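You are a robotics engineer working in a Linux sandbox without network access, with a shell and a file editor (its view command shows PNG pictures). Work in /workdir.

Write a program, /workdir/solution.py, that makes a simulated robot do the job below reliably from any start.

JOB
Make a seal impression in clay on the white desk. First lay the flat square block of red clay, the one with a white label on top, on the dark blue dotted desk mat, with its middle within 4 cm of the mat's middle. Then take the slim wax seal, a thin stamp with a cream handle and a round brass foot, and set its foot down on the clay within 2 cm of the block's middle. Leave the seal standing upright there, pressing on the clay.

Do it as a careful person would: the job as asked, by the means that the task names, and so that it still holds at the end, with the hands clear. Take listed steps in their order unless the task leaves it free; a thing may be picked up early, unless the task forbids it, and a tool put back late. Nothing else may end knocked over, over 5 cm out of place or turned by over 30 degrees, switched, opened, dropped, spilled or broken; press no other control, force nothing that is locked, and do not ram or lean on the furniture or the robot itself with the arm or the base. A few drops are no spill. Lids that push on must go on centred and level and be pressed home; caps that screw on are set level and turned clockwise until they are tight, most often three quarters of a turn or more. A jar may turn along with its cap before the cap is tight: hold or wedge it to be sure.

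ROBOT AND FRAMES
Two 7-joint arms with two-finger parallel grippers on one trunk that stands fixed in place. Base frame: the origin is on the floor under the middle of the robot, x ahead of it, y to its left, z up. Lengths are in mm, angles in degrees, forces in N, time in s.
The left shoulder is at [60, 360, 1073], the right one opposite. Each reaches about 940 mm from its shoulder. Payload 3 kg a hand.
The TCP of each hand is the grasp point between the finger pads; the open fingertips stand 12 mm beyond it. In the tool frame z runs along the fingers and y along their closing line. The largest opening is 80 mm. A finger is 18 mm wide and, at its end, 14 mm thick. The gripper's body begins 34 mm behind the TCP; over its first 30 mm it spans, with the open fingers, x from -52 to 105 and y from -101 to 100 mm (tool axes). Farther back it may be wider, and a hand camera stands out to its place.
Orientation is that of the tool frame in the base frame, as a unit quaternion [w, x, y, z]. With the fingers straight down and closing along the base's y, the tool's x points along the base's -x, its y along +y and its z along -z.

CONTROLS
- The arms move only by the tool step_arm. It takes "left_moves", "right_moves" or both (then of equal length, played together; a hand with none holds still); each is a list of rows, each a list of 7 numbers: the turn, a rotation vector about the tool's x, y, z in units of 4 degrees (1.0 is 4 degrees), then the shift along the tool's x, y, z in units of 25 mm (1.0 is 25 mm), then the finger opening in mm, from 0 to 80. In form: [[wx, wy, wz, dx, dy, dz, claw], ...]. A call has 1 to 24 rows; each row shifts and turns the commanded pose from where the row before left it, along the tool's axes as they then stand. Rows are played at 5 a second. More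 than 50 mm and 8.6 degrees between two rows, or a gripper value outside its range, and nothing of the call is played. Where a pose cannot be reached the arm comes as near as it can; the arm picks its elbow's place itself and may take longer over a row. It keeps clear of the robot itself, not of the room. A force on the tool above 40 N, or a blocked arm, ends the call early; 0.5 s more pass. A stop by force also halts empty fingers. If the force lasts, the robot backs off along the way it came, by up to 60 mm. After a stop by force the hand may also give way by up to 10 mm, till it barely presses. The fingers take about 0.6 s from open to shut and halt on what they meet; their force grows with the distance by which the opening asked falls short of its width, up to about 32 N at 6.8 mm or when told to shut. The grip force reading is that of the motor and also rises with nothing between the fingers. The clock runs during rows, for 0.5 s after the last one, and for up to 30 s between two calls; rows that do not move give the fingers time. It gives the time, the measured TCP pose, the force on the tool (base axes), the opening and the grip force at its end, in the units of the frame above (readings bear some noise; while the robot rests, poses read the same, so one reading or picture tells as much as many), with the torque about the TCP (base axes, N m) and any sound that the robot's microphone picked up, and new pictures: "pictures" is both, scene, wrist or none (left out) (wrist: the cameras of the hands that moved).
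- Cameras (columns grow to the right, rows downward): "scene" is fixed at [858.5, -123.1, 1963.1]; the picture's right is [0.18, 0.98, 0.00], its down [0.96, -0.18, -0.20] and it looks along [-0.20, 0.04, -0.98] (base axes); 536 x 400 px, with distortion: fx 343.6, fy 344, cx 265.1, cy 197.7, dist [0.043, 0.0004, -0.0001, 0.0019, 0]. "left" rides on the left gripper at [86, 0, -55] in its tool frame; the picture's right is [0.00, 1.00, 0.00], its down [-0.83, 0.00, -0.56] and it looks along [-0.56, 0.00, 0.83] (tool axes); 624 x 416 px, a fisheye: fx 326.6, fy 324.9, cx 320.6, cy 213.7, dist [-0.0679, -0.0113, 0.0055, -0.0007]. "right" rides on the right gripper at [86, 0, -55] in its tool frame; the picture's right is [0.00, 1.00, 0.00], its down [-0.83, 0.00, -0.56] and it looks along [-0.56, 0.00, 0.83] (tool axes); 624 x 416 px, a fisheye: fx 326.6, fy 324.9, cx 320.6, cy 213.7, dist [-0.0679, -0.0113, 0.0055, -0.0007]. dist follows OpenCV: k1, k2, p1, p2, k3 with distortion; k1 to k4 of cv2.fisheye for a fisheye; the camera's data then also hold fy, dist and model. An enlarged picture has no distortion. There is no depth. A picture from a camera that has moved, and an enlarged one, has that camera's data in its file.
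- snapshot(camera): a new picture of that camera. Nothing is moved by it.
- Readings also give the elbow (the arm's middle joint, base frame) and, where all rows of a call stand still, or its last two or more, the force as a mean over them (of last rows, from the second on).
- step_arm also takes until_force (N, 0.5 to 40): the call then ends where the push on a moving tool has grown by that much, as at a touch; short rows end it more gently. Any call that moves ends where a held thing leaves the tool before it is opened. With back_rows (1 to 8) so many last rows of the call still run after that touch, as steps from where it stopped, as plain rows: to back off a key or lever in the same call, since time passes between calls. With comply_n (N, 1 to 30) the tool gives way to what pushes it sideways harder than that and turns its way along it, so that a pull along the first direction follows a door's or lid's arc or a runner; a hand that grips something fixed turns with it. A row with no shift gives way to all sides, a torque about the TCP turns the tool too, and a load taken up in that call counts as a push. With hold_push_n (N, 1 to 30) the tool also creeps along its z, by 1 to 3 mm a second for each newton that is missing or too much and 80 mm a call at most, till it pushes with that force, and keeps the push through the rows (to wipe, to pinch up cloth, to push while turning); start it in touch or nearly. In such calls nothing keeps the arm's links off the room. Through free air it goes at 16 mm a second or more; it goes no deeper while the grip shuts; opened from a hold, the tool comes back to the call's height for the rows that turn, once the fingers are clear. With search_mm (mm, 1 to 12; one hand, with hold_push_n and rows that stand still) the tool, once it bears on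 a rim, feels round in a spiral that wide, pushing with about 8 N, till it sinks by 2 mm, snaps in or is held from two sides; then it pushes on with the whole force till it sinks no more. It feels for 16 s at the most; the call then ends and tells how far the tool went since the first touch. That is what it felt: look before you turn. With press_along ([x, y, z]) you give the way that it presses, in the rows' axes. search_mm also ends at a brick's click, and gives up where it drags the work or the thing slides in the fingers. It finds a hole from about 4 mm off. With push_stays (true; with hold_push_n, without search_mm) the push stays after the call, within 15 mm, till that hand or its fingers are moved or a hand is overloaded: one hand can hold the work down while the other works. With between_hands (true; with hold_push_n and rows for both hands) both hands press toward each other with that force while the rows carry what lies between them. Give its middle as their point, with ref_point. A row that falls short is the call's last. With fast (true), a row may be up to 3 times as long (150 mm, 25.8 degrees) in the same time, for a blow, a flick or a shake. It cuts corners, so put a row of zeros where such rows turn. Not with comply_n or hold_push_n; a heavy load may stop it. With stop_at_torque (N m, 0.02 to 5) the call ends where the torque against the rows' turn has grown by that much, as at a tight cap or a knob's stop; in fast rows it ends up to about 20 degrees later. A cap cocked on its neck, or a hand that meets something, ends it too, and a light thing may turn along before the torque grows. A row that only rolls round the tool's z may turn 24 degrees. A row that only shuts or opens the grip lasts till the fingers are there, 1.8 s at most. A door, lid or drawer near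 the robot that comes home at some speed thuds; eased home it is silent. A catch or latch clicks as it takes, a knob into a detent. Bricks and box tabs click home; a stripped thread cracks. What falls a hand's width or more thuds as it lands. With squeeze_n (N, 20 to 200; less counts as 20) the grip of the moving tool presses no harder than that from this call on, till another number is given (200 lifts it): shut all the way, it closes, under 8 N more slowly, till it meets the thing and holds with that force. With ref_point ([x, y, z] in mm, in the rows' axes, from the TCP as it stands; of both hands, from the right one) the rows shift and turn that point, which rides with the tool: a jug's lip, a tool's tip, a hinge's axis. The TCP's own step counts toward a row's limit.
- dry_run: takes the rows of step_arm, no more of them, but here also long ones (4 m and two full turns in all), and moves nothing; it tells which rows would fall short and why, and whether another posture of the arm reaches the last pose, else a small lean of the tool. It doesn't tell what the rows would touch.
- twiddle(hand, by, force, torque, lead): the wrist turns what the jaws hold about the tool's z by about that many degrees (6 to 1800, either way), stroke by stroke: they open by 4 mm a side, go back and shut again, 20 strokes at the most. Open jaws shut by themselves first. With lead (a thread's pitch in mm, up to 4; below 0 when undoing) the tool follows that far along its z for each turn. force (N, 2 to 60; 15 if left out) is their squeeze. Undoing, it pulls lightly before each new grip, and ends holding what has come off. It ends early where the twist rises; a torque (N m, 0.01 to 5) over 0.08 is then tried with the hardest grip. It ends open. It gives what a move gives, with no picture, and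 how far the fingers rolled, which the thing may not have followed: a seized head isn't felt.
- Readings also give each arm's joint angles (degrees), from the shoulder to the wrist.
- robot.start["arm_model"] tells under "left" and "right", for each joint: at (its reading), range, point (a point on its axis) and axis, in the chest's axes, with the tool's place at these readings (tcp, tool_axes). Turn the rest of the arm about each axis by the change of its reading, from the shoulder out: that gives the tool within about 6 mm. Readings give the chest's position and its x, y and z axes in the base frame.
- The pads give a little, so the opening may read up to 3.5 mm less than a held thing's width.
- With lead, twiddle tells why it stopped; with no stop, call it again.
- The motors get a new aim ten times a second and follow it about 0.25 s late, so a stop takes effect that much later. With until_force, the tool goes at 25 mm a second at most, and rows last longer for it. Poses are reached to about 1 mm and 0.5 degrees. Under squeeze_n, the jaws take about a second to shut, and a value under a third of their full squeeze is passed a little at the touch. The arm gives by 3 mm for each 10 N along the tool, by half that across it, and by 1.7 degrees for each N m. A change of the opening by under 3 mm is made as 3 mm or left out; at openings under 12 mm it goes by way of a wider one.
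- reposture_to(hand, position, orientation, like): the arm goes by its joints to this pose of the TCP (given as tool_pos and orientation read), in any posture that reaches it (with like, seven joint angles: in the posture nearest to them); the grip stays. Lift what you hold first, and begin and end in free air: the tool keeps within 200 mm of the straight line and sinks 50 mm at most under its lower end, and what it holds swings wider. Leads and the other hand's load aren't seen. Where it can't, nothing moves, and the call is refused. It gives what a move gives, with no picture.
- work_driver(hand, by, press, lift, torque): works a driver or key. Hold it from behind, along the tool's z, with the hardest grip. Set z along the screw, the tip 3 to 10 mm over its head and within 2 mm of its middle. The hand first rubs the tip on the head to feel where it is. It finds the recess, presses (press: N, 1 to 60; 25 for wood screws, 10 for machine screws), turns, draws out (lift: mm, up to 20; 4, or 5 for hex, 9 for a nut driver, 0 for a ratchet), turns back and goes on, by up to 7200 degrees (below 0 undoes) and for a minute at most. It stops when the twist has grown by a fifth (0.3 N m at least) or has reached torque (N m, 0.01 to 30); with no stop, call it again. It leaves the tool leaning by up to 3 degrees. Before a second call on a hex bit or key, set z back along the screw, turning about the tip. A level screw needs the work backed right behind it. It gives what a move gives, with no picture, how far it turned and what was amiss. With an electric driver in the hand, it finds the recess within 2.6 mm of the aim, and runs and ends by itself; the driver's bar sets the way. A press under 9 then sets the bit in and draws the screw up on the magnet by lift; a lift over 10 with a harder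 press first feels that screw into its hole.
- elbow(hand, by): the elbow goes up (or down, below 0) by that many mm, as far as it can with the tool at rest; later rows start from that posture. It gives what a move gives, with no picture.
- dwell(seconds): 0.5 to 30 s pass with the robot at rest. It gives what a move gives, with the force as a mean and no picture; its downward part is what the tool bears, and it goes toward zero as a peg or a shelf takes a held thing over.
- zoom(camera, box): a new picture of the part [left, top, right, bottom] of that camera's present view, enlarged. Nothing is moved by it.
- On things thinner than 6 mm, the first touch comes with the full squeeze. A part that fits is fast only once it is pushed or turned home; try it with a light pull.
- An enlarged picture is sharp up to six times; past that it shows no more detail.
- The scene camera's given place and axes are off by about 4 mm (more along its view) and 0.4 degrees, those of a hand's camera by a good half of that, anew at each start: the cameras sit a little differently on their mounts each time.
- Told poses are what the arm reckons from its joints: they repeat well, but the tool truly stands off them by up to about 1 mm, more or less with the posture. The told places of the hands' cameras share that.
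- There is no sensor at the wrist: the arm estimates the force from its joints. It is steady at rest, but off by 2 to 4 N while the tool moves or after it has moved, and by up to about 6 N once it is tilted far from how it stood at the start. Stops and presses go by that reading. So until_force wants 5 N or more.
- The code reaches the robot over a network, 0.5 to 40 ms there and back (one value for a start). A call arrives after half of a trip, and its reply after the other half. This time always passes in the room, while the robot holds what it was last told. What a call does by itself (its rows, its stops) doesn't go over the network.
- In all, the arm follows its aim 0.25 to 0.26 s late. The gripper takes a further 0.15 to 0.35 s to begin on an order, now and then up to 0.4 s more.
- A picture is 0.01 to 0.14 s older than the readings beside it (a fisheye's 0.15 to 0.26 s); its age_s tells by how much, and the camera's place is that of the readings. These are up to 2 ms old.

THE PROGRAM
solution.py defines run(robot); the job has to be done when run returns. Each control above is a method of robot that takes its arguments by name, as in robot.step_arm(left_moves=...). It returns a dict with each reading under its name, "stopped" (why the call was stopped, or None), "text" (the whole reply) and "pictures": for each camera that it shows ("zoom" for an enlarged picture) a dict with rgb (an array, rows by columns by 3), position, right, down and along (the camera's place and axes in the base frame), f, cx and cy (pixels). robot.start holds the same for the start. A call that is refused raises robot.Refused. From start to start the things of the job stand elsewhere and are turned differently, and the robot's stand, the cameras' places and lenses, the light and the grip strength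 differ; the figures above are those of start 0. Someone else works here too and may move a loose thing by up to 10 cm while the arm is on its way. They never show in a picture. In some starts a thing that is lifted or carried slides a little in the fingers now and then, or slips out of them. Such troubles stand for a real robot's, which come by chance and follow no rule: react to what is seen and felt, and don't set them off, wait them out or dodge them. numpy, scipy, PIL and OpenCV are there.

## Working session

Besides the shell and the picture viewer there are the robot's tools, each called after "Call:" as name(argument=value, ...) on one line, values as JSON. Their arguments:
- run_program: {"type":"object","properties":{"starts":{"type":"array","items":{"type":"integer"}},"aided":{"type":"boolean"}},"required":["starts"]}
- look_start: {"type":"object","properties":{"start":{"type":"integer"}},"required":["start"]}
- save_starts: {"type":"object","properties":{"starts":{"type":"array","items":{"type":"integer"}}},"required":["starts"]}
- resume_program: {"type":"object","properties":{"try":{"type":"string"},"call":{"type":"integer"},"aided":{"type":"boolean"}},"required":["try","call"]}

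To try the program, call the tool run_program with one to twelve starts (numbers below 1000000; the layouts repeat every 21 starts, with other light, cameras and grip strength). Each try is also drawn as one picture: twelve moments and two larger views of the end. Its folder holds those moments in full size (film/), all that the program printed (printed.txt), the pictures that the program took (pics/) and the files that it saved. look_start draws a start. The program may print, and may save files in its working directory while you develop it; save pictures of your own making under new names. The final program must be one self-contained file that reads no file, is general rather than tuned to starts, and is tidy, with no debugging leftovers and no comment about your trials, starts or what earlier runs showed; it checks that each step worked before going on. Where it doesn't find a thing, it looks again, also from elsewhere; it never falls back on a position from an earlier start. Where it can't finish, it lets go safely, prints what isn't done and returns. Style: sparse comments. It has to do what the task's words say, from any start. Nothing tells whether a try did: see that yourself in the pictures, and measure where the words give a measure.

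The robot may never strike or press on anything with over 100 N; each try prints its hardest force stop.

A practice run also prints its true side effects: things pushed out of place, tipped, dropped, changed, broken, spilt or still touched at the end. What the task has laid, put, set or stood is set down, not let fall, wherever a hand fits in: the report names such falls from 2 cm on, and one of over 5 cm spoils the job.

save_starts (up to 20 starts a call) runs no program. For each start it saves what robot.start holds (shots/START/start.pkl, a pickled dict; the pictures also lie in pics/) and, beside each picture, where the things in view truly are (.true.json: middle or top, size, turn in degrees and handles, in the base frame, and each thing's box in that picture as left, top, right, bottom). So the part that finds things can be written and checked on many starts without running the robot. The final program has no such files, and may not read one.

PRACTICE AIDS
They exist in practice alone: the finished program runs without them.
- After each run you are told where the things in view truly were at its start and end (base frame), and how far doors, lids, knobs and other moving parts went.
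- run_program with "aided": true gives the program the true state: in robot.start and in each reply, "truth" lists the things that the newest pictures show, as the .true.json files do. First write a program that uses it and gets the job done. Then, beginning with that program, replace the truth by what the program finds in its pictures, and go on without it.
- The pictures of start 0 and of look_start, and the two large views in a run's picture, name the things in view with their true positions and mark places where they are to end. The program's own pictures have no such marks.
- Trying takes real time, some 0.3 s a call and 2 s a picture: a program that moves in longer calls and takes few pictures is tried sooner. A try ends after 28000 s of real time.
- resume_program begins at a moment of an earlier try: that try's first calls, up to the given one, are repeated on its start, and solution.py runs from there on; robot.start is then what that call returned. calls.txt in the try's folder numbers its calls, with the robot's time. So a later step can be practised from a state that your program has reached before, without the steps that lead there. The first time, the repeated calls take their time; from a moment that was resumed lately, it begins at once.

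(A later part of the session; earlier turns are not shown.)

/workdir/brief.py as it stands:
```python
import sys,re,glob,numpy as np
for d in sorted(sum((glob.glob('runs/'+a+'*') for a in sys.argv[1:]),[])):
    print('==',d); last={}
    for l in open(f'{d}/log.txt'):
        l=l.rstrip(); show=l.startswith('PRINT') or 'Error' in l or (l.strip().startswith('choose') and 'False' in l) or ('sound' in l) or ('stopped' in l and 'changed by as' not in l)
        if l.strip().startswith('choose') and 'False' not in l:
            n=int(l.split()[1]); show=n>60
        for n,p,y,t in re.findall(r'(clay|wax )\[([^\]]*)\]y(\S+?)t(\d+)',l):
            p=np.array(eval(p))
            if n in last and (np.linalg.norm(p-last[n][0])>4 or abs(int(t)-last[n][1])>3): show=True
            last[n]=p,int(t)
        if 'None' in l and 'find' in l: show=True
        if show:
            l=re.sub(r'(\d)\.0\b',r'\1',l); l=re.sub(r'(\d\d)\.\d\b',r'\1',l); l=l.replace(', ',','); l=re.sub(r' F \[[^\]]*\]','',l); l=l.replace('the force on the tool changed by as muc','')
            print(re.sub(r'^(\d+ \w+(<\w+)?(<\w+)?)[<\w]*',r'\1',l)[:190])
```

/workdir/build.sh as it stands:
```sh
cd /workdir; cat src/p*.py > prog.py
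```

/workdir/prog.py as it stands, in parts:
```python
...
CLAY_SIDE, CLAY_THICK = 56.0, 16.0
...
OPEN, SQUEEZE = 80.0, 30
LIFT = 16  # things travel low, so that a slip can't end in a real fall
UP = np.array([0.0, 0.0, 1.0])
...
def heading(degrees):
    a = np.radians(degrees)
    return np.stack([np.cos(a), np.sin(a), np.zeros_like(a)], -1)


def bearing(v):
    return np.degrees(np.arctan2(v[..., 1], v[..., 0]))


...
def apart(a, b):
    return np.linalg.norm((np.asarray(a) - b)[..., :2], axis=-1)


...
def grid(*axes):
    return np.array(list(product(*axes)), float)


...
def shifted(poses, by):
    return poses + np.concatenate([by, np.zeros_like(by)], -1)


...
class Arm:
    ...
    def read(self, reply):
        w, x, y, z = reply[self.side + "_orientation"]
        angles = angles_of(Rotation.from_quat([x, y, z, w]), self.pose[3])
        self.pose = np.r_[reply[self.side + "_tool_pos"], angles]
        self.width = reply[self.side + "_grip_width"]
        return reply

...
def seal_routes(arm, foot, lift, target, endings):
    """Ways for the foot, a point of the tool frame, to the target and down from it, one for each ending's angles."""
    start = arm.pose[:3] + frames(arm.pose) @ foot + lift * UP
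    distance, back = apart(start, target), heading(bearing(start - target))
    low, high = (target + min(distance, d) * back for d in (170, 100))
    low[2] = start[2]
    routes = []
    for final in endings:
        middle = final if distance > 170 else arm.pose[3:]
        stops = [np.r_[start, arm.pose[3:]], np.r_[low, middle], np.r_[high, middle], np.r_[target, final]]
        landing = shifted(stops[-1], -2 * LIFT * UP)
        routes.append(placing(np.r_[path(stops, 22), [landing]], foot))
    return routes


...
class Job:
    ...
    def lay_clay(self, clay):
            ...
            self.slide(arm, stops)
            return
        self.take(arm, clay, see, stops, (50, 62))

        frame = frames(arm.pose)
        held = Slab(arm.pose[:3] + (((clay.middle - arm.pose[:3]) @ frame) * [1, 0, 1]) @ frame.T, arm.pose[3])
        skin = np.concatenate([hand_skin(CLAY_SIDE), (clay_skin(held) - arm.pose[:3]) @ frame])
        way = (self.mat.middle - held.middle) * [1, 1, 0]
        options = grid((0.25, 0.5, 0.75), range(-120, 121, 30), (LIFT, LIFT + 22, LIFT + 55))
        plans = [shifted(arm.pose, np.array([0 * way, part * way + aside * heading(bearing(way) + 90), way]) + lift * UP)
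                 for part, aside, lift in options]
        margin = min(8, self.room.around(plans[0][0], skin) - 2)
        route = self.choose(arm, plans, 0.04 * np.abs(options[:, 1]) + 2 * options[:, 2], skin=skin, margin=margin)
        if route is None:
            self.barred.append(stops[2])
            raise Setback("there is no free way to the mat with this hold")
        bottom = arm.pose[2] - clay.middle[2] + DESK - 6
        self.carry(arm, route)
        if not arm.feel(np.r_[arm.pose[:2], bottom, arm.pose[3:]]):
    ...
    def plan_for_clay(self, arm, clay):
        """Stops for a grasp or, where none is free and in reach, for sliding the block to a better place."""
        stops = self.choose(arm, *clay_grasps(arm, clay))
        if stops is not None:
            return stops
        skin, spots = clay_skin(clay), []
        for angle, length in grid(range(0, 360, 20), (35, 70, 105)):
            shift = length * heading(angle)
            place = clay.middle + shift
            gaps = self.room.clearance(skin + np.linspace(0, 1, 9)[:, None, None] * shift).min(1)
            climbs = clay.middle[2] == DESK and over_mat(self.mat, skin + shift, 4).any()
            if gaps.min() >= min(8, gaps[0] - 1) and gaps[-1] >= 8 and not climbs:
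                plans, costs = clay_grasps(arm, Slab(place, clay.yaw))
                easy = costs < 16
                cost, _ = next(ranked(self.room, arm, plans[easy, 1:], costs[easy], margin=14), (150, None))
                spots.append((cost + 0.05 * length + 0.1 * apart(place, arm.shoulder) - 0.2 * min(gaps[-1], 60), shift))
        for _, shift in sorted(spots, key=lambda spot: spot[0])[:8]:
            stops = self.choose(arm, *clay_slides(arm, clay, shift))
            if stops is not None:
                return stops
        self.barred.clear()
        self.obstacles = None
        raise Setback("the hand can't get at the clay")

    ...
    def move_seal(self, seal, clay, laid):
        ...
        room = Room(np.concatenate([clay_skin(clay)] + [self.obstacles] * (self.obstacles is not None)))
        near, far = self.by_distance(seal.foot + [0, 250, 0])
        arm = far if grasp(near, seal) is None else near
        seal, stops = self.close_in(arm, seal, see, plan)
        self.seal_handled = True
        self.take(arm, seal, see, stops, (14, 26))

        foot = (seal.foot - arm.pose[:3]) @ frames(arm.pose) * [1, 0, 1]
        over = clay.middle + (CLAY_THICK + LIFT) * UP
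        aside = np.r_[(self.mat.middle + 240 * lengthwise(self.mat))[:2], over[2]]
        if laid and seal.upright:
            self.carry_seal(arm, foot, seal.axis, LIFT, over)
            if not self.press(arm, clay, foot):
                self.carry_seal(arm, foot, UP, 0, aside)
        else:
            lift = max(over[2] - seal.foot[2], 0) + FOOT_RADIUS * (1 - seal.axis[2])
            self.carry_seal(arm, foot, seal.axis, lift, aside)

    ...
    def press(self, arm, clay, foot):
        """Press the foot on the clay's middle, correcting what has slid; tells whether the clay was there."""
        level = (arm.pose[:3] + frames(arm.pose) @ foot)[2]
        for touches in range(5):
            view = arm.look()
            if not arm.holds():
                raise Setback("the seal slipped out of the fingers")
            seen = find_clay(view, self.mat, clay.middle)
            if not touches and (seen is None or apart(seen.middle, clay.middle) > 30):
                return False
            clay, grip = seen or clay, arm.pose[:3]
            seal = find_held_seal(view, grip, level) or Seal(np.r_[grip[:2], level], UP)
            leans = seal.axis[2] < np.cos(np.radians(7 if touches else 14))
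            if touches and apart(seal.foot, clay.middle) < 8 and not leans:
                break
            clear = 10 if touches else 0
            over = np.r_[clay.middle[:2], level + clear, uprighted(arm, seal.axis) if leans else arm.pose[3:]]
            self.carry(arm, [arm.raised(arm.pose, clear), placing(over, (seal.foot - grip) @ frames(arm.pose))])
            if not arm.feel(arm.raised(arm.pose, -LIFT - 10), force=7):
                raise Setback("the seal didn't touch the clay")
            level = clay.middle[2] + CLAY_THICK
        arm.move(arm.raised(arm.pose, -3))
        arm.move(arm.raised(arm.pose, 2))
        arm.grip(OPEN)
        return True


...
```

Call:
run_program(starts=[128,150,174,200,224,246], aided=true)

```text
start 128: the program ran to its end; ended at 182 s after 123 calls; force stops 0; side effects: none; picture: runs/023_start128/film.png
truly, at the start (base frame, mm): clay block middle [871.0, -398.0, 758.0], turned 11.0 degrees; dotted desk mat middle [633.0, -125.0, 751.0], turned 180.0 degrees; wax seal middle [548.0, 210.0, 790.0], turned -148.0 degrees; note pad middle [620.0, -510.0, 774.0], turned 171.0 degrees; order pad middle [640.0, -518.0, 766.0], turned -176.0 degrees; spiral sketchbook middle [635.0, -520.0, 756.0], turned 177.0 degrees; fineliner middle [639.0, -755.0, 791.0], turned -177.0 degrees; spiral diary middle [630.0, -750.0, 775.0], turned 176.0 degrees; pen case lid middle [640.0, -770.0, 805.0], turned to -0.0 degrees (shut 0.0, open 110.0); card folder middle [640.0, -750.0, 758.0], turned -178.0 degrees; fineliner middle [640.0, -770.0, 791.0], turned -177.0 degrees; pen case middle [640.0, -770.0, 793.0], turned -177.0 degrees
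truly, at the end (base frame, mm): clay block middle [639.0, -129.0, 761.0], turned -4.0 degrees; dotted desk mat middle [633.0, -125.0, 751.0], turned 180.0 degrees; wax seal middle [641.0, -130.0, 809.0], turned 176.0 degrees; note pad middle [620.0, -510.0, 774.0], turned 171.0 degrees; order pad middle [640.0, -518.0, 766.0], turned -176.0 degrees; spiral sketchbook middle [635.0, -520.0, 756.0], turned 177.0 degrees
truly, parts that move: pen case lid turns from 0 (shut) to 110 (open) degrees: -0 at the start, -0 to -0 on the way, -0 at the end; stapler arm turns from 0 (shut) to 6 (open) degrees: -0 at the start, -0 to -0 on the way, -0 at the end; clip case lid turns from 0 (shut) to 110 (open) degrees: -0 at the start, -0 to -0 on the way, -0 at the end
Done: the seal stands on the clay.

start 150: the program ran to its end; ended at 103 s after 62 calls; force stops 0; side effects: none; picture: runs/023_start150/film.png
truly, at the start (base frame, mm): clay block middle [926.0, -372.0, 758.0], turned 99.0 degrees; dotted desk mat middle [633.0, -75.0, 751.0], turned 180.0 degrees; wax seal middle [762.0, 349.0, 790.0], turned 102.0 degrees; sliding window middle [496.0, -987.0, 1087.0], slid to 0.0 (shut 0.0, open 450.0); painted stone middle [185.0, -922.0, 769.0], turned 180.0 degrees; pen case lid middle [640.0, -720.0, 805.0], turned to -0.0 degrees (shut 0.0, open 110.0); fineliner middle [639.0, -705.0, 791.0], turned -177.0 degrees; spiral diary middle [630.0, -700.0, 775.0], turned 176.0 degrees; fineliner middle [640.0, -720.0, 791.0], turned -177.0 degrees; pen case middle [640.0, -720.0, 793.0], turned -177.0 degrees; fineliner middle [640.0, -735.0, 791.0], turned -177.0 degrees; card folder middle [640.0, -700.0, 758.0], turned -178.0 degrees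; binder clip middle [933.0, 110.0, 756.0], turned -158.0 degrees; staple box middle [870.0, -70.0, 794.0], turned 180.0 degrees; binder clip middle [935.0, 80.0, 756.0], turned 158.0 degrees; stapler arm middle [933.0, -16.0, 792.0], turned to -0.0 degrees (shut 0.0, open 6.0)
truly, at the end (base frame, mm): clay block middle [636.0, -76.0, 761.0], turned 99.0 degrees; dotted desk mat middle [633.0, -75.0, 751.0], turned 180.0 degrees; wax seal middle [635.0, -75.0, 809.0], turned 67.0 degrees; note pad middle [620.0, -460.0, 774.0], turned 171.0 degrees; order pad middle [640.0, -468.0, 766.0], turned -176.0 degrees; spiral sketchbook middle [635.0, -470.0, 756.0], turned 177.0 degrees; spiral diary middle [630.0, -700.0, 775.0], turned 176.0 degrees; fineliner middle [639.0, -705.0, 791.0], turned -177.0 degrees; pen case lid middle [640.0, -720.0, 805.0], turned to -0.0 degrees (shut 0.0, open 110.0); fineliner middle [640.0, -720.0, 791.0], turned -177.0 degrees; pen case middle [640.0, -720.0, 793.0], turned -177.0 degrees; card folder middle [640.0, -700.0, 758.0], turned -178.0 degrees; fineliner middle [640.0, -735.0, 791.0], turned -177.0 degrees
truly, parts that move: sliding window slides from 0 (shut) to 450 (open) mm: 0 at the start, 0 to 0 on the way, 0 at the end; pen case lid turns from 0 (shut) to 110 (open) degrees: -0 at the start, -0 to -0 on the way, -0 at the end; stapler arm turns from 0 (shut) to 6 (open) degrees: -0 at the start, -0 to -0 on the way, -0 at the end; desk lamp power button slides from 0 (shut) to 2 (open) mm: -0 at the start, -0 to -0 on the way, -0 at the end; clip case lid turns from 0 (shut) to 110 (open) degrees: -0 at the start, -0 to -0 on the way, -0 at the end
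Done: the seal stands on the clay.

start 174: the program ran to its end; ended at 111 s after 70 calls; force stops 0; side effects: none; picture: runs/023_start174/film.png
truly, at the start (base frame, mm): clay block middle [898.0, -382.0, 758.0], turned -49.0 degrees; dotted desk mat middle [633.0, -125.0, 751.0], turned 180.0 degrees; wax seal middle [537.0, 265.0, 790.0], turned -21.0 degrees; painted stone middle [185.0, -972.0, 769.0], turned 180.0 degrees; pen case lid middle [640.0, -770.0, 805.0], turned to -0.0 degrees (shut 0.0, open 110.0); sliding window middle [496.0, -1037.0, 1087.0], slid to 0.0 (shut 0.0, open 450.0); fineliner middle [639.0, -755.0, 791.0], turned -177.0 degrees; spiral diary middle [630.0, -750.0, 775.0], turned 176.0 degrees; fineliner middle [640.0, -770.0, 791.0], turned -177.0 degrees; pen case middle [640.0, -770.0, 793.0], turned -177.0 degrees; fineliner middle [640.0, -785.0, 791.0], turned -177.0 degrees; card folder middle [640.0, -750.0, 758.0], turned -178.0 degrees; note pad middle [620.0, -510.0, 774.0], turned 171.0 degrees; order pad middle [640.0, -518.0, 766.0], turned -176.0 degrees; spiral sketchbook middle [635.0, -520.0, 756.0], turned 177.0 degrees
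truly, at the end (base frame, mm): clay block middle [638.0, -119.0, 761.0], turned -60.0 degrees; dotted desk mat middle [633.0, -125.0, 751.0], turned 180.0 degrees; wax seal middle [640.0, -119.0, 809.0], turned -48.0 degrees; note pad middle [620.0, -510.0, 774.0], turned 171.0 degrees; order pad middle [640.0, -518.0, 766.0], turned -176.0 degrees; spiral sketchbook middle [635.0, -520.0, 756.0], turned 177.0 degrees
truly, parts that move: pen case lid turns from 0 (shut) to 110 (open) degrees: -0 at the start, -0 to -0 on the way, -0 at the end; sliding window slides from 0 (shut) to 450 (open) mm: 0 at the start, 0 to 0 on the way, 0 at the end; stapler arm turns from 0 (shut) to 6 (open) degrees: -0 at the start, -0 to -0 on the way, -0 at the end; clip case lid turns from 0 (shut) to 110 (open) degrees: -0 at the start, -0 to -0 on the way, -0 at the end
Done: the seal stands on the clay.

start 200: the program ran to its end; ended at 102 s after 63 calls; force stops 0; side effects: none; picture: runs/023_start200/film.png
truly, at the start (base frame, mm): clay block middle [845.0, -284.0, 758.0], turned 28.0 degrees; dotted desk mat middle [633.0, -25.0, 751.0], turned 180.0 degrees; wax seal middle [889.0, 390.0, 790.0], turned -16.0 degrees; note pad middle [620.0, -410.0, 774.0], turned 171.0 degrees; order pad middle [640.0, -418.0, 766.0], turned -176.0 degrees; spiral sketchbook middle [635.0, -420.0, 756.0], turned 177.0 degrees; staple box middle [870.0, -20.0, 794.0], turned 180.0 degrees; binder clip middle [933.0, 160.0, 756.0], turned -158.0 degrees; binder clip middle [935.0, 130.0, 756.0], turned 158.0 degrees; stapler arm middle [933.0, 34.0, 792.0], turned to -0.0 degrees (shut 0.0, open 6.0); binder clip middle [938.0, 100.0, 756.0],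 turned 174.0 degrees
truly, at the end (base frame, mm): clay block middle [635.0, -33.0, 761.0], turned 28.0 degrees; dotted desk mat middle [633.0, -25.0, 751.0], turned 180.0 degrees; wax seal middle [635.0, -33.0, 809.0], turned -53.0 degrees; note pad middle [620.0, -410.0, 774.0], turned 171.0 degrees; order pad middle [640.0, -418.0, 766.0], turned -176.0 degrees; spiral sketchbook middle [635.0, -420.0, 756.0], turned 177.0 degrees; fineliner middle [639.0, -655.0, 791.0], turned -177.0 degrees; spiral diary middle [630.0, -650.0, 775.0], turned 176.0 degrees; pen case lid middle [640.0, -670.0, 805.0], turned to -0.0 degrees (shut 0.0, open 110.0); fineliner middle [640.0, -670.0, 791.0], turned -177.0 degrees; pen case middle [640.0, -670.0, 793.0], turned -177.0 degrees; card folder middle [640.0, -650.0, 758.0], turned -178.0 degrees; fineliner middle [641.0, -685.0, 791.0], turned -177.0 degrees
truly, parts that move: stapler arm turns from 0 (shut) to 6 (open) degrees: -0 at the start, -0 to -0 on the way, -0 at the end; pen case lid turns from 0 (shut) to 110 (open) degrees: -0 at the start, -0 to -0 on the way, -0 at the end; clip case lid turns from 0 (shut) to 110 (open) degrees: -0 at the start, -0 to -0 on the way, -0 at the end
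Done: the seal stands on the clay.

start 224: the program ran to its end; ended at 108 s after 66 calls; force stops 0; side effects: none; picture: runs/023_start224/film.png
truly, at the start (base frame, mm): clay block middle [893.0, -433.0, 758.0], turned 18.0 degrees; dotted desk mat middle [683.0, -75.0, 751.0], turned 180.0 degrees; wax seal middle [599.0, 313.0, 790.0], turned 54.0 degrees; painted stone middle [235.0, -922.0, 769.0], turned 180.0 degrees; yarn catalogue middle [25.0, -848.0, 1192.0], turned 180.0 degrees; market leaflet middle [10.0, -862.0, 883.0], its own corners [[70.0, -832.0, 797.0], [-50.0, -832.0, 797.0], [-50.0, -869.0, 976.0], [70.0, -869.0, 976.0]], 21% lying open; sliding window middle [546.0, -987.0, 1087.0], slid to 0.0 (shut 0.0, open 450.0); padded envelope middle [-80.0, -878.0, 922.0], turned 180.0 degrees; pen case lid middle [690.0, -720.0, 805.0], turned to -0.0 degrees (shut 0.0, open 110.0)
truly, at the end (base frame, mm): clay block middle [691.0, -75.0, 761.0], turned 17.0 degrees; dotted desk mat middle [683.0, -75.0, 751.0], turned 180.0 degrees; wax seal middle [691.0, -73.0, 809.0], turned 32.0 degrees; note pad middle [670.0, -460.0, 774.0], turned 171.0 degrees; order pad middle [690.0, -468.0, 766.0], turned -176.0 degrees; spiral sketchbook middle [685.0, -470.0, 756.0], turned 177.0 degrees; spiral diary middle [680.0, -700.0, 775.0], turned 176.0 degrees; fineliner middle [689.0, -705.0, 791.0], turned -177.0 degrees
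truly, parts that move: sliding window slides from 0 (shut) to 450 (open) mm: 0 at the start, 0 to 0 on the way, 0 at the end; pen case lid turns from 0 (shut) to 110 (open) degrees: -0 at the start, -0 to -0 on the way, -0 at the end; desk lamp power button slides from 0 (shut) to 2 (open) mm: -0 at the start, -0 to -0 on the way, -0 at the end; stapler arm turns from 0 (shut) to 6 (open) degrees: -0 at the start, -0 to -0 on the way, -0 at the end; clip case lid turns from 0 (shut) to 110 (open) degrees: -0 at the start, -0 to -0 on the way, -0 at the end
Done: the seal stands on the clay.

start 246: the program ran to its end; ended at 98 s after 62 calls; force stops 0; side effects: none; picture: runs/023_start246/film.png
truly, at the start (base frame, mm): clay block middle [841.0, -324.0, 758.0], turned -130.0 degrees; dotted desk mat middle [633.0, -75.0, 751.0], turned 180.0 degrees; wax seal middle [656.0, 291.0, 790.0], turned 36.0 degrees; note pad middle [620.0, -460.0, 774.0], turned 171.0 degrees; order pad middle [640.0, -468.0, 766.0], turned -176.0 degrees; spiral sketchbook middle [635.0, -470.0, 756.0], turned 177.0 degrees; fineliner middle [639.0, -705.0, 791.0], turned -177.0 degrees; spiral diary middle [630.0, -700.0, 775.0], turned 176.0 degrees; flower pen middle [955.0, -535.0, 872.0], turned -180.0 degrees; pen case lid middle [640.0, -719.0, 805.0], turned to -0.0 degrees (shut 0.0, open 110.0); binder clip middle [933.0, 111.0, 756.0], turned -157.0 degrees; fineliner middle [640.0, -720.0, 791.0], turned -177.0 degrees; card folder middle [640.0, -700.0, 758.0], turned -178.0 degrees; pen case middle [640.0, -720.0, 793.0], turned -177.0 degrees; flower pen middle [935.0, -585.0, 855.0], turned -180.0 degrees; binder clip middle [935.0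, 81.0, 756.0], turned 158.0 degrees
truly, at the end (base frame, mm): clay block middle [637.0, -71.0, 761.0], turned -130.0 degrees; dotted desk mat middle [633.0, -75.0, 751.0], turned 180.0 degrees; wax seal middle [636.0, -71.0, 809.0], turned 5.0 degrees; note pad middle [620.0, -460.0, 774.0], turned 171.0 degrees; order pad middle [640.0, -468.0, 766.0], turned -176.0 degrees; spiral sketchbook middle [635.0, -470.0, 756.0], turned 177.0 degrees; fineliner middle [639.0, -705.0, 791.0], turned -177.0 degrees; spiral diary middle [630.0, -700.0, 775.0], turned 176.0 degrees; pen case lid middle [640.0, -719.0, 805.0], turned to -0.0 degrees (shut 0.0, open 110.0); fineliner middle [640.0, -720.0, 791.0], turned -177.0 degrees; pen case middle [640.0, -720.0, 793.0], turned -177.0 degrees; card folder middle [640.0, -700.0, 758.0], turned -178.0 degrees; fineliner middle [641.0, -735.0, 791.0], turned -177.0 degrees
truly, parts that move: pen case lid turns from 0 (shut) to 110 (open) degrees: -0 at the start, -0 to -0 on the way, -0 at the end; stapler arm turns from 0 (shut) to 6 (open) degrees: -0 at the start, -0 to -0 on the way, -0 at the end; clip case lid turns from 0 (shut) to 110 (open) degrees: -0 at the start, -0 to -0 on the way, -0 at the end
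Done: the seal stands on the clay.
```

```bash
cd /workdir; python brief.py 023 | grep -v "find_seal None\|choose 65\|choose 81\|choose 693 (" | cut -c1-150
```

```text
== runs/023_start128
18 move<close_in<lay_clay 37 r [864,-401,805] [11,22,0.2] w 80  clay[934,-388,758]y10.0t0 wax [548,210,790]y-148.0t0
19 look<close_in<lay_clay 38 r [864,-401,805] [11,22,0.1] w 80  clay[941,-387,758]y10.0t0 wax [548,210,790]y-148.0t0
30 grip<take<lay_clay 52 r [944,-390,768] [10,38,0.1] w 55  clay[942,-391,758]y10.0t0 wax [548,210,790]y-148.0t0
32 move<carry<lay_clay 56 r [641,-131,783] [10,38,0] w 55  clay[639,-132,774]y10.0t0 wax [548,210,790]y-148.0t0
33 move<feel<lay_clay 58 r [641,-131,771] [10,38,0.1] w 55 stopped in row 5 (right hand):  clay[640,-132,761]y10.0t0 wax [548,210,790]y-148.0t0
57 move<carry<carry_seal 93 l [645,-135,848] [139,-15,-0.1] w 21  clay[644,-170,761]y-3.0t0 wax [647,-132,804]y176.0t5
60 move<carry<carry_seal 98 l [644,109,848] [156,-15,0.3] w 21  clay[644,-170,761]y-3.0t0 wax [645,112,804]y-167.0t4
61 move<feel<withdraw 99 l [644,109,838] [156,-15,0.2] w 21 stopped in row 4 (left hand): h clay[644,-170,761]y-3.0t0 wax [645,112,794]y-167.0t5
63 grip<withdraw 102 l [644,109,838] [156,-14,0.2] w 80  clay[644,-170,761]y-3.0t0 wax [644,116,793]y-167.0t0
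    find_clay None 0
83 grip<take<lay_clay 128 r [645,-174,771] [356,21,-0.2] w 55  clay[643,-174,761]y-4.0t0 wax [644,116,793]y-167.0t0
85 move<carry<lay_clay 129 r [640,-129,787] [356,21,-0.3] w 55  clay[639,-129,777]y-4.0t0 wax [644,116,793]y-167.0t0
86 move<feel<lay_clay 131 r [640,-128,771] [356,21,-0.2] w 55 stopped in row 6 (right hand):  clay[639,-129,761]y-4.0t0 wax [644,116,793]y-167.0t0
    find_clay None 0
111 move<carry<carry_seal 165 l [644,-131,848] [139,-14,-0.3] w 20  clay[639,-129,761]y-4.0t0 wax [648,-134,825]y176.0t1
113 move<carry<press 167 l [636,-128,848] [139,-14,-0.3] w 20  clay[639,-129,761]y-4.0t0 wax [640,-130,825]y176.0t1
114 move<feel<press 169 l [637,-128,832] [139,-14,-0.2] w 19 stopped in row 6 (left hand): h clay[639,-129,761]y-4.0t0 wax [641,-131,809]y176.0t0
PRINT Done: the seal stands on the clay.
== runs/023_start150
25 move<carry<lay_clay 50 r [639,-76,783] [9.3,30,0] w 55  clay[636,-76,766]y99.0t4 wax [762,349,790]y102.0t0
50 move<carry<carry_seal 86 l [639,-77,850] [142,-15,0.2] w 20  clay[636,-76,761]y99.0t0 wax [639,-78,826]y66.0t3
52 move<carry<press 88 l [637,-72,851] [142,-15,0.4] w 20  clay[636,-76,761]y99.0t0 wax [636,-73,827]y66.0t3
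53 move<feel<press 90 l [638,-73,833] [142,-15,0.2] w 20 stopped in row 6 (left hand): h clay[636,-76,761]y99.0t0 wax [637,-74,809]y67.0t2
PRINT Done: the seal stands on the clay.
== runs/023_start174
18 move<close_in<lay_clay 39 r [887,-382,805] [311,21,0.2] w 79  clay[918,-329,758]y-49.0t0 wax [537,265,790]y-21.0t0
33 move<carry<lay_clay 60 r [636,-121,785] [30,26,-0.1] w 55  clay[639,-119,775]y-61.0t1 wax [537,265,790]y-21.0t0
34 move<feel<lay_clay 62 r [635,-120,771] [30,26,-0.1] w 55 stopped in row 5 (right hand):  clay[638,-119,761]y-61.0t0 wax [537,265,790]y-21.0t0
58 move<carry<carry_seal 95 l [639,-114,849] [140,-14,-0.2] w 20  clay[638,-119,761]y-60.0t0 wax [639,-114,827]y-48.0t0
60 move<carry<press 97 l [641,-119,849] [140,-14,-0.2] w 20  clay[638,-119,761]y-60.0t0 wax [640,-118,826]y-48.0t0
61 move<feel<press 99 l [641,-119,831] [140,-14,-0.2] w 20 stopped in row 6 (left hand): h clay[638,-119,761]y-60.0t0 wax [641,-119,809]y-48.0t0
PRINT Done: the seal stands on the clay.
== runs/023_start200
25 move<carry<lay_clay 48 r [636,-33,784] [27,13,-0.1] w 55  clay[635,-33,776]y28.0t0 wax [889,390,790]y-16.0t0
26 move<feel<lay_clay 49 r [637,-33,769] [27,13,-0.1] w 55 stopped in row 5 (right hand):  clay[635,-33,761]y28.0t0 wax [889,390,790]y-16.0t0
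50 move<carry<carry_seal 85 l [646,-15,849] [145,-14,-0.1] w 20  clay[635,-33,761]y28.0t0 wax [645,-15,825]y-53.0t0
51 move<carry<carry_seal 86 l [635,-32,848] [145,-14,-0] w 20  clay[635,-33,761]y28.0t0 wax [635,-32,825]y-53.0t0
54 move<feel<press 90 l [636,-32,833] [145,-14,-0] w 20 stopped in row 6 (left hand): h clay[635,-33,761]y28.0t0 wax [636,-33,809]y-53.0t0
PRINT Done: the seal stands on the clay.
== runs/023_start224
25 move<carry<lay_clay 51 r [693,-74,783] [17,18,0.1] w 55  clay[690,-75,770]y18.0t3 wax [599,313,790]y54.0t0
26 move<feel<lay_clay 52 r [693,-74,775] [17,18,0.3] w 55 stopped in row 4 (right hand):  clay[690,-75,762]y18.0t2 wax [599,313,790]y54.0t0
    find_clay None 0
50 move<carry<carry_seal 87 l [697,-73,847] [146,-14,0] w 21  clay[691,-75,761]y18.0t0 wax [696,-72,818]y31.0t1
52 move<carry<press 89 l [700,-79,847] [146,-14,0.2] w 21  clay[691,-75,761]y18.0t0 wax [698,-78,818]y31.0t1
53 move<feel<press 90 l [700,-80,839] [146,-14,0.2] w 21 stopped in row 4 (left hand): h clay[691,-75,761]y18.0t0 wax [698,-79,809]y31.0t1
56 move<carry<press 94 l [693,-74,849] [146,-14,0.2] w 21  clay[691,-75,761]y17.0t0 wax [691,-73,819]y31.0t1
57 move<feel<press 95 l [694,-74,839] [146,-14,0] w 21 stopped in row 5 (left hand): h clay[691,-75,761]y17.0t0 wax [692,-73,809]y32.0t1
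PRINT Done: the seal stands on the clay.
== runs/023_start246
25 move<carry<lay_clay 48 r [636,-70,783] [320,22,-0.2] w 55  clay[636,-70,774]y-130.0t0 wax [656,291,790]y36.0t0
26 move<feel<lay_clay 49 r [636,-70,770] [320,22,-0.1] w 55 stopped in row 5 (right hand):  clay[636,-71,761]y-130.0t0 wax [656,291,790]y36.0t0
50 move<carry<carry_seal 82 l [636,-64,848] [143,-15,0.2] w 20  clay[636,-71,761]y-130.0t0 wax [636,-64,826]y6.0t0
52 move<carry<press 84 l [637,-69,848] [143,-15,0.3] w 20  clay[636,-71,761]y-130.0t0 wax [636,-70,825]y6.0t1
53 move<feel<press 86 l [637,-70,832] [143,-15,0.3] w 20 stopped in row 6 (left hand): h clay[636,-71,761]y-130.0t0 wax [637,-70,809]y5.0t0
PRINT Done: the seal stands on the clay.
```

View /workdir/runs/023_start128/film.png

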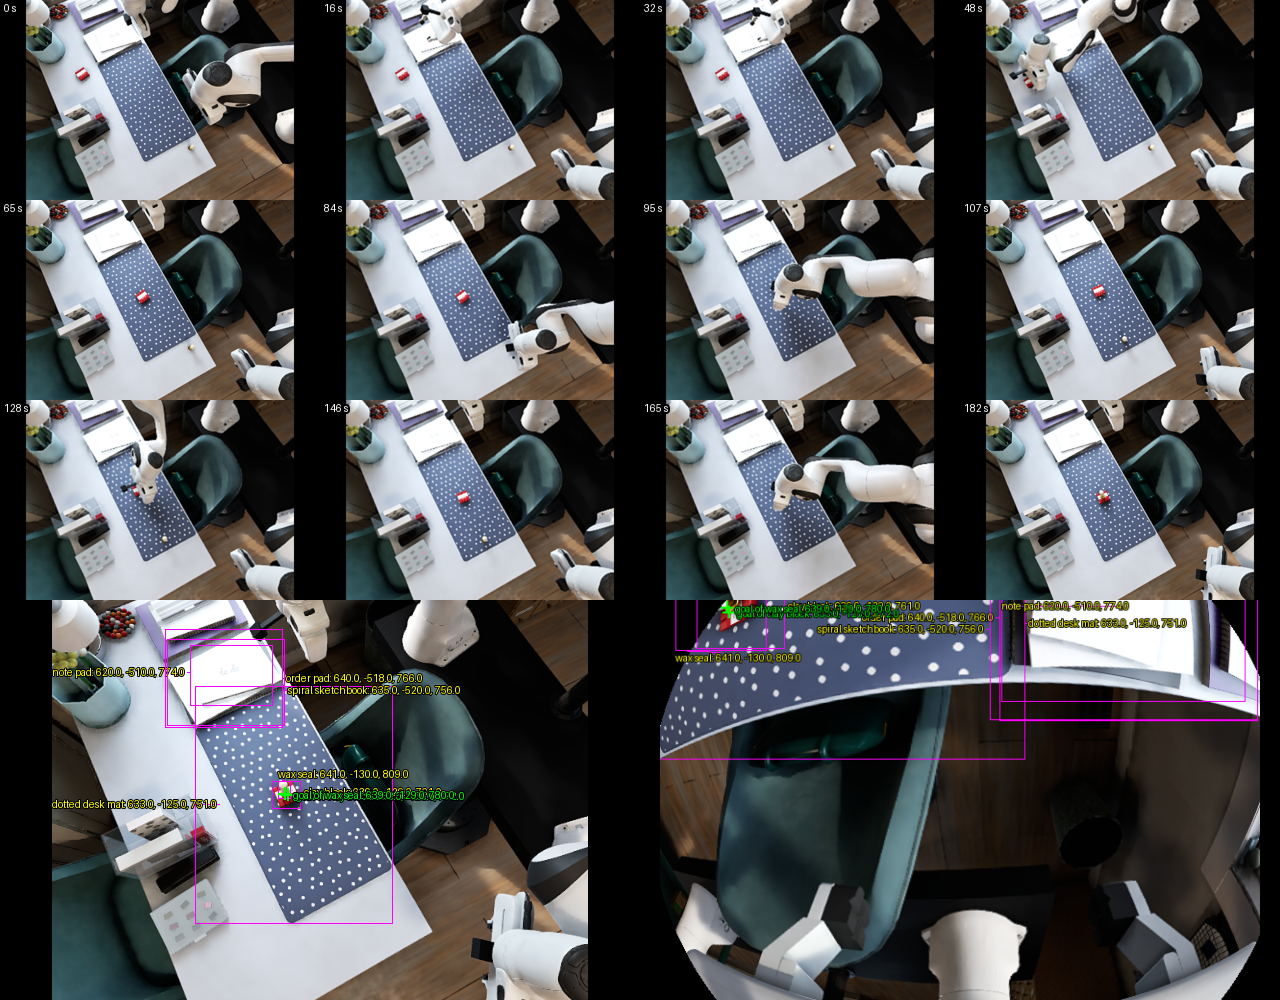

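```bash
cd /workdir; python - <<'E'
def sub(p,a,b,n=1):
    s=open(p).read(); assert s.count(a)==n,(p,a,s.count(a)); open(p,'w').write(s.replace(a,b))
sub('src/p1_head.py',"LIFT = 16  # things travel low, so that a slip can't end in a real fall","CLAY_LIFT, SEAL_LIFT = 18, 27  # room to slide in the fingers, but not to fall far")
sub('src/p5_plans.py',"-2 * LIFT * UP","-(SEAL_LIFT + CLAY_THICK) * UP")
J='src/p6_job.py'
sub(J,"""        options = grid((0.25, 0.5, 0.75), range(-120, 121, 30), (LIFT, LIFT + 22, LIFT + 55))
        plans = [shifted(arm.pose, np.array([0 * way, part * way + aside * heading(bearing(way) + 90), way]) + lift * UP)
""","""        across = heading(bearing(way) + 90)
        options = grid((0.25, 0.5, 0.75), range(-120, 121, 30), (CLAY_LIFT, 38, 70))
        plans = [shifted(arm.pose, np.array([0 * way, part * way + aside * across, way]) + lift * UP)
""")
sub(J,"(CLAY_THICK + LIFT)","(CLAY_THICK + SEAL_LIFT)")
sub(J,"seal.axis, LIFT, over","seal.axis, SEAL_LIFT, over")
sub(J,"-LIFT - 10","-SEAL_LIFT - 10")
sub(J,"7 if touches else 14","7 if touches else 18")
sub(J,"""                spots.append((cost + 0.05 * length + 0.1 * apart(place, arm.shoulder) - 0.2 * min(gaps[-1], 60), shift))
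""","""                cost += 0.05 * length + 0.1 * apart(place, arm.shoulder) - 0.2 * min(gaps[-1], 60)
                spots.append((cost, shift))
""")
E
sh build.sh; grep -n "LIFT" prog.py; cat prog.py dev_log.py > solution.py
```

```text
23:CLAY_LIFT, SEAL_LIFT = 18, 27  # room to slide in the fingers, but not to fall far
696:        landing = shifted(stops[-1], -(SEAL_LIFT + CLAY_THICK) * UP)
952:        options = grid((0.25, 0.5, 0.75), range(-120, 121, 30), (CLAY_LIFT, 38, 70))
1025:        over = clay.middle + (CLAY_THICK + SEAL_LIFT) * UP
1028:            self.carry_seal(arm, foot, seal.axis, SEAL_LIFT, over)
1070:            if not arm.feel(arm.raised(arm.pose, -SEAL_LIFT - 10), force=7):
```

Call:
run_program(starts=[128,224,268,292,314,333], aided=true)

```text
start 128: the program ran to its end; ended at 111 s after 69 calls; force stops 0; side effects: none; picture: runs/024_start128/film.png
truly, at the start (base frame, mm): clay block middle [871.0, -398.0, 758.0], turned 11.0 degrees; dotted desk mat middle [633.0, -125.0, 751.0], turned 180.0 degrees; wax seal middle [548.0, 210.0, 790.0], turned -148.0 degrees; note pad middle [620.0, -510.0, 774.0], turned 171.0 degrees; order pad middle [640.0, -518.0, 766.0], turned -176.0 degrees; spiral sketchbook middle [635.0, -520.0, 756.0], turned 177.0 degrees; fineliner middle [639.0, -755.0, 791.0], turned -177.0 degrees; spiral diary middle [630.0, -750.0, 775.0], turned 176.0 degrees; pen case lid middle [640.0, -770.0, 805.0], turned to -0.0 degrees (shut 0.0, open 110.0); card folder middle [640.0, -750.0, 758.0], turned -178.0 degrees; fineliner middle [640.0, -770.0, 791.0], turned -177.0 degrees; pen case middle [640.0, -770.0, 793.0], turned -177.0 degrees
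truly, at the end (base frame, mm): clay block middle [640.0, -130.0, 761.0], turned 12.0 degrees; dotted desk mat middle [633.0, -125.0, 751.0], turned 180.0 degrees; wax seal middle [642.0, -130.0, 809.0], turned -171.0 degrees; note pad middle [620.0, -510.0, 774.0], turned 171.0 degrees; order pad middle [640.0, -518.0, 766.0], turned -176.0 degrees; spiral sketchbook middle [635.0, -520.0, 756.0], turned 177.0 degrees
truly, parts that move: pen case lid turns from 0 (shut) to 110 (open) degrees: -0 at the start, -0 to -0 on the way, -0 at the end; stapler arm turns from 0 (shut) to 6 (open) degrees: -0 at the start, -0 to -0 on the way, -0 at the end; clip case lid turns from 0 (shut) to 110 (open) degrees: -0 at the start, -0 to -0 on the way, -0 at the end
Done: the seal stands on the clay.

start 224: the program ran to its end; ended at 155 s after 98 calls; force stops 0; side effects: none; picture: runs/024_start224/film.png
truly, at the start (base frame, mm): clay block middle [893.0, -433.0, 758.0], turned 18.0 degrees; dotted desk mat middle [683.0, -75.0, 751.0], turned 180.0 degrees; wax seal middle [599.0, 313.0, 790.0], turned 54.0 degrees; painted stone middle [235.0, -922.0, 769.0], turned 180.0 degrees; yarn catalogue middle [25.0, -848.0, 1192.0], turned 180.0 degrees; market leaflet middle [10.0, -862.0, 883.0], its own corners [[70.0, -832.0, 797.0], [-50.0, -832.0, 797.0], [-50.0, -869.0, 976.0], [70.0, -869.0, 976.0]], 21% lying open; sliding window middle [546.0, -987.0, 1087.0], slid to 0.0 (shut 0.0, open 450.0); padded envelope middle [-80.0, -878.0, 922.0], turned 180.0 degrees; pen case lid middle [690.0, -720.0, 805.0], turned to -0.0 degrees (shut 0.0, open 110.0)
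truly, at the end (base frame, mm): clay block middle [687.0, -75.0, 761.0], turned 12.0 degrees; dotted desk mat middle [683.0, -75.0, 751.0], turned 180.0 degrees; wax seal middle [685.0, -75.0, 809.0], turned 26.0 degrees; note pad middle [670.0, -460.0, 774.0], turned 171.0 degrees; order pad middle [690.0, -468.0, 766.0], turned -176.0 degrees; spiral sketchbook middle [685.0, -470.0, 756.0], turned 177.0 degrees; spiral diary middle [680.0, -700.0, 775.0], turned 176.0 degrees; fineliner middle [689.0, -705.0, 791.0], turned -177.0 degrees; pen case lid middle [690.0, -720.0, 805.0], turned to -0.0 degrees (shut 0.0, open 110.0)
truly, parts that move: sliding window slides from 0 (shut) to 450 (open) mm: 0 at the start, 0 to 0 on the way, 0 at the end; pen case lid turns from 0 (shut) to 110 (open) degrees: -0 at the start, -0 to -0 on the way, -0 at the end; desk lamp power button slides from 0 (shut) to 2 (open) mm: -0 at the start, -0 to -0 on the way, -0 at the end; stapler arm turns from 0 (shut) to 6 (open) degrees: -0 at the start, -0 to -0 on the way, -0 at the end; clip case lid turns from 0 (shut) to 110 (open) degrees: -0 at the start, -0 to -0 on the way, -0 at the end
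Setback: the right arm was stopped in row 6 (right hand): the held thing left the tool; the commanded pose is now the measured one
Setback: the right arm was stopped in row 6 (right hand): the held thing left the tool; the commanded pose is now the measured one
Done: the seal stands on the clay.

start 268: the program ran to its end; ended at 157 s after 100 calls; force stops 0; side effects: none; picture: runs/024_start268/film.png
truly, at the start (base frame, mm): clay block middle [899.0, -423.0, 758.0], turned -54.0 degrees; dotted desk mat middle [633.0, -125.0, 751.0], turned 180.0 degrees; wax seal middle [641.0, 261.0, 790.0], turned 149.0 degrees; note pad middle [620.0, -510.0, 774.0], turned 171.0 degrees; order pad middle [640.0, -518.0, 766.0], turned -176.0 degrees; spiral sketchbook middle [635.0, -520.0, 756.0], turned 177.0 degrees; fineliner middle [639.0, -755.0, 791.0], turned -177.0 degrees; spiral diary middle [630.0, -750.0, 775.0], turned 176.0 degrees; pen case lid middle [640.0, -770.0, 805.0], turned to -0.0 degrees (shut 0.0, open 110.0); card folder middle [640.0, -750.0, 758.0], turned -178.0 degrees; fineliner middle [640.0, -770.0, 791.0], turned -177.0 degrees; pen case middle [640.0, -770.0, 793.0], turned -177.0 degrees; fineliner middle [640.0, -785.0, 791.0], turned -177.0 degrees; flower pen middle [955.0, -585.0, 872.0], turned 180.0 degrees; flower pen middle [935.0, -635.0, 855.0], turned 180.0 degrees
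truly, at the end (base frame, mm): clay block middle [636.0, -123.0, 761.0], turned -53.0 degrees; dotted desk mat middle [633.0, -125.0, 751.0], turned 180.0 degrees; wax seal middle [637.0, -124.0, 809.0], turned 120.0 degrees; note pad middle [620.0, -510.0, 774.0], turned 171.0 degrees; order pad middle [640.0, -518.0, 766.0], turned -176.0 degrees; spiral sketchbook middle [635.0, -520.0, 756.0], turned 177.0 degrees
truly, parts that move: pen case lid turns from 0 (shut) to 110 (open) degrees: -0 at the start, -0 to -0 on the way, -0 at the end; stapler arm turns from 0 (shut) to 6 (open) degrees: -0 at the start, -0 to -0 on the way, -0 at the end; desk lamp power button slides from 0 (shut) to 2 (open) mm: -0 at the start, -0 to -0 on the way, -0 at the end; clip case lid turns from 0 (shut) to 110 (open) degrees: -0 at the start, -0 to -0 on the way, -0 at the end
Setback: the right arm was stopped in row 6 (right hand): the held thing left the tool; the commanded pose is now the measured one
Done: the seal stands on the clay.

start 292: the program ran to its end; ended at 102 s after 62 calls; force stops 0; side effects: none; picture: runs/024_start292/film.png
truly, at the start (base frame, mm): clay block middle [884.0, -347.0, 758.0], turned 155.0 degrees; dotted desk mat middle [633.0, -25.0, 751.0], turned 180.0 degrees; wax seal middle [614.0, 333.0, 790.0], turned -139.0 degrees; sliding window middle [496.0, -937.0, 1087.0], slid to 0.0 (shut 0.0, open 450.0); painted stone middle [185.0, -872.0, 769.0], turned 180.0 degrees; staple box middle [870.0, -20.0, 794.0], turned 180.0 degrees; pen case lid middle [640.0, -670.0, 805.0], turned to -0.0 degrees (shut 0.0, open 110.0); fineliner middle [640.0, -670.0, 791.0], turned -177.0 degrees; fineliner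 middle [639.0, -655.0, 791.0], turned -177.0 degrees; fineliner middle [641.0, -685.0, 791.0], turned -177.0 degrees; pen case middle [640.0, -670.0, 793.0], turned -177.0 degrees; spiral diary middle [630.0, -650.0, 775.0], turned 176.0 degrees; card folder middle [640.0, -650.0, 758.0], turned -178.0 degrees; stapler arm middle [933.0, 34.0, 792.0], turned to -0.0 degrees (shut 0.0, open 6.0); market leaflet middle [-40.0, -812.0, 883.0], its own corners [[20.0, -782.0, 797.0], [-100.0, -782.0, 797.0], [-100.0, -819.0, 976.0], [20.0, -819.0, 976.0]], 21% lying open; yarn catalogue middle [-25.0, -798.0, 1192.0], turned 180.0 degrees
truly, at the end (base frame, mm): clay block middle [638.0, -28.0, 761.0], turned 155.0 degrees; dotted desk mat middle [633.0, -25.0, 751.0], turned 180.0 degrees; wax seal middle [639.0, -30.0, 809.0], turned -173.0 degrees; note pad middle [620.0, -410.0, 774.0], turned 171.0 degrees; order pad middle [640.0, -418.0, 766.0], turned -176.0 degrees; spiral sketchbook middle [635.0, -420.0, 756.0], turned 177.0 degrees; fineliner middle [639.0, -655.0, 791.0], turned -177.0 degrees; spiral diary middle [630.0, -650.0, 775.0], turned 176.0 degrees; pen case lid middle [640.0, -670.0, 805.0], turned to -0.0 degrees (shut 0.0, open 110.0); fineliner middle [640.0, -670.0, 791.0], turned -177.0 degrees; pen case middle [640.0, -670.0, 793.0], turned -177.0 degrees; card folder middle [640.0, -650.0, 758.0], turned -178.0 degrees; fineliner middle [641.0, -685.0, 791.0], turned -177.0 degrees
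truly, parts that move: sliding window slides from 0 (shut) to 450 (open) mm: 0 at the start, 0 to 0 on the way, 0 at the end; pen case lid turns from 0 (shut) to 110 (open) degrees: -0 at the start, -0 to -0 on the way, -0 at the end; stapler arm turns from 0 (shut) to 6 (open) degrees: -0 at the start, -0 to -0 on the way, -0 at the end; desk lamp power button slides from 0 (shut) to 2 (open) mm: -0 at the start, -0 to -0 on the way, -0 at the end; clip case lid turns from 0 (shut) to 110 (open) degrees: -0 at the start, -0 to -0 on the way, -0 at the end
Done: the seal stands on the clay.

start 314: the program ran to its end; ended at 98 s after 62 calls; force stops 0; side effects: none; picture: runs/024_start314/film.png
truly, at the start (base frame, mm): clay block middle [859.0, -370.0, 758.0], turned 161.0 degrees; dotted desk mat middle [633.0, -125.0, 751.0], turned 180.0 degrees; wax seal middle [736.0, 188.0, 790.0], turned 90.0 degrees; note pad middle [620.0, -510.0, 774.0], turned 171.0 degrees; order pad middle [640.0, -518.0, 766.0], turned -176.0 degrees; spiral sketchbook middle [635.0, -520.0, 756.0], turned 177.0 degrees
truly, at the end (base frame, mm): clay block middle [635.0, -116.0, 761.0], turned 161.0 degrees; dotted desk mat middle [633.0, -125.0, 751.0], turned 180.0 degrees; wax seal middle [636.0, -116.0, 809.0], turned 67.0 degrees; note pad middle [620.0, -510.0, 774.0], turned 171.0 degrees; order pad middle [640.0, -518.0, 766.0], turned -176.0 degrees; spiral sketchbook middle [635.0, -520.0, 756.0], turned 177.0 degrees
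truly, parts that move: stapler arm turns from 0 (shut) to 6 (open) degrees: -0 at the start, -0 to -0 on the way, -0 at the end; pen case lid turns from 0 (shut) to 110 (open) degrees: -0 at the start, -0 to -0 on the way, -0 at the end; clip case lid turns from 0 (shut) to 110 (open) degrees: -0 at the start, -0 to -0 on the way, -0 at the end
Done: the seal stands on the clay.

start 333: the program ran to its end; ended at 104 s after 62 calls; force stops 0; side effects: none; picture: runs/024_start333/film.png
truly, at the start (base frame, mm): clay block middle [927.0, -422.0, 758.0], turned -51.0 degrees; dotted desk mat middle [633.0, -75.0, 751.0], turned 180.0 degrees; wax seal middle [833.0, 312.0, 790.0], turned -19.0 degrees; note pad middle [620.0, -460.0, 774.0], turned 171.0 degrees; order pad middle [640.0, -468.0, 766.0], turned -176.0 degrees; spiral sketchbook middle [635.0, -470.0, 756.0], turned 177.0 degrees; fineliner middle [639.0, -705.0, 791.0], turned -177.0 degrees; spiral diary middle [630.0, -700.0, 775.0], turned 176.0 degrees; pen case lid middle [640.0, -720.0, 805.0], turned to -0.0 degrees (shut 0.0, open 110.0); fineliner middle [640.0, -720.0, 791.0], turned -177.0 degrees; pen case middle [640.0, -720.0, 793.0], turned -177.0 degrees; card folder middle [640.0, -700.0, 758.0], turned -178.0 degrees; fineliner middle [640.0, -735.0, 791.0], turned -177.0 degrees; flower pen middle [955.0, -535.0, 872.0], turned 180.0 degrees; flower pen middle [935.0, -585.0, 855.0], turned 180.0 degrees; staple box middle [870.0, -70.0, 794.0], turned 180.0 degrees
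truly, at the end (base frame, mm): clay block middle [630.0, -72.0, 761.0], turned -51.0 degrees; dotted desk mat middle [633.0, -75.0, 751.0], turned 180.0 degrees; wax seal middle [631.0, -72.0, 809.0], turned -53.0 degrees; note pad middle [620.0, -460.0, 774.0], turned 171.0 degrees; order pad middle [640.0, -468.0, 766.0], turned -176.0 degrees; spiral sketchbook middle [635.0, -470.0, 756.0], turned 177.0 degrees; fineliner middle [639.0, -705.0, 791.0], turned -177.0 degrees; spiral diary middle [630.0, -700.0, 775.0], turned 176.0 degrees; pen case lid middle [640.0, -720.0, 805.0], turned to -0.0 degrees (shut 0.0, open 110.0); fineliner middle [640.0, -720.0, 791.0], turned -177.0 degrees; pen case middle [640.0, -720.0, 793.0], turned -177.0 degrees; card folder middle [640.0, -700.0, 758.0], turned -178.0 degrees; fineliner middle [640.0, -735.0, 791.0], turned -177.0 degrees
truly, parts that move: pen case lid turns from 0 (shut) to 110 (open) degrees: -0 at the start, -0 to -0 on the way, -0 at the end; desk lamp power button slides from 0 (shut) to 2 (open) mm: -0 at the start, -0 to -0 on the way, -0 at the end; stapler arm turns from 0 (shut) to 6 (open) degrees: -0 at the start, -0 to -0 on the way, -0 at the end; clip case lid turns from 0 (shut) to 110 (open) degrees: -0 at the start, -0 to -0 on the way, -0 at the end
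Done: the seal stands on the clay.
```

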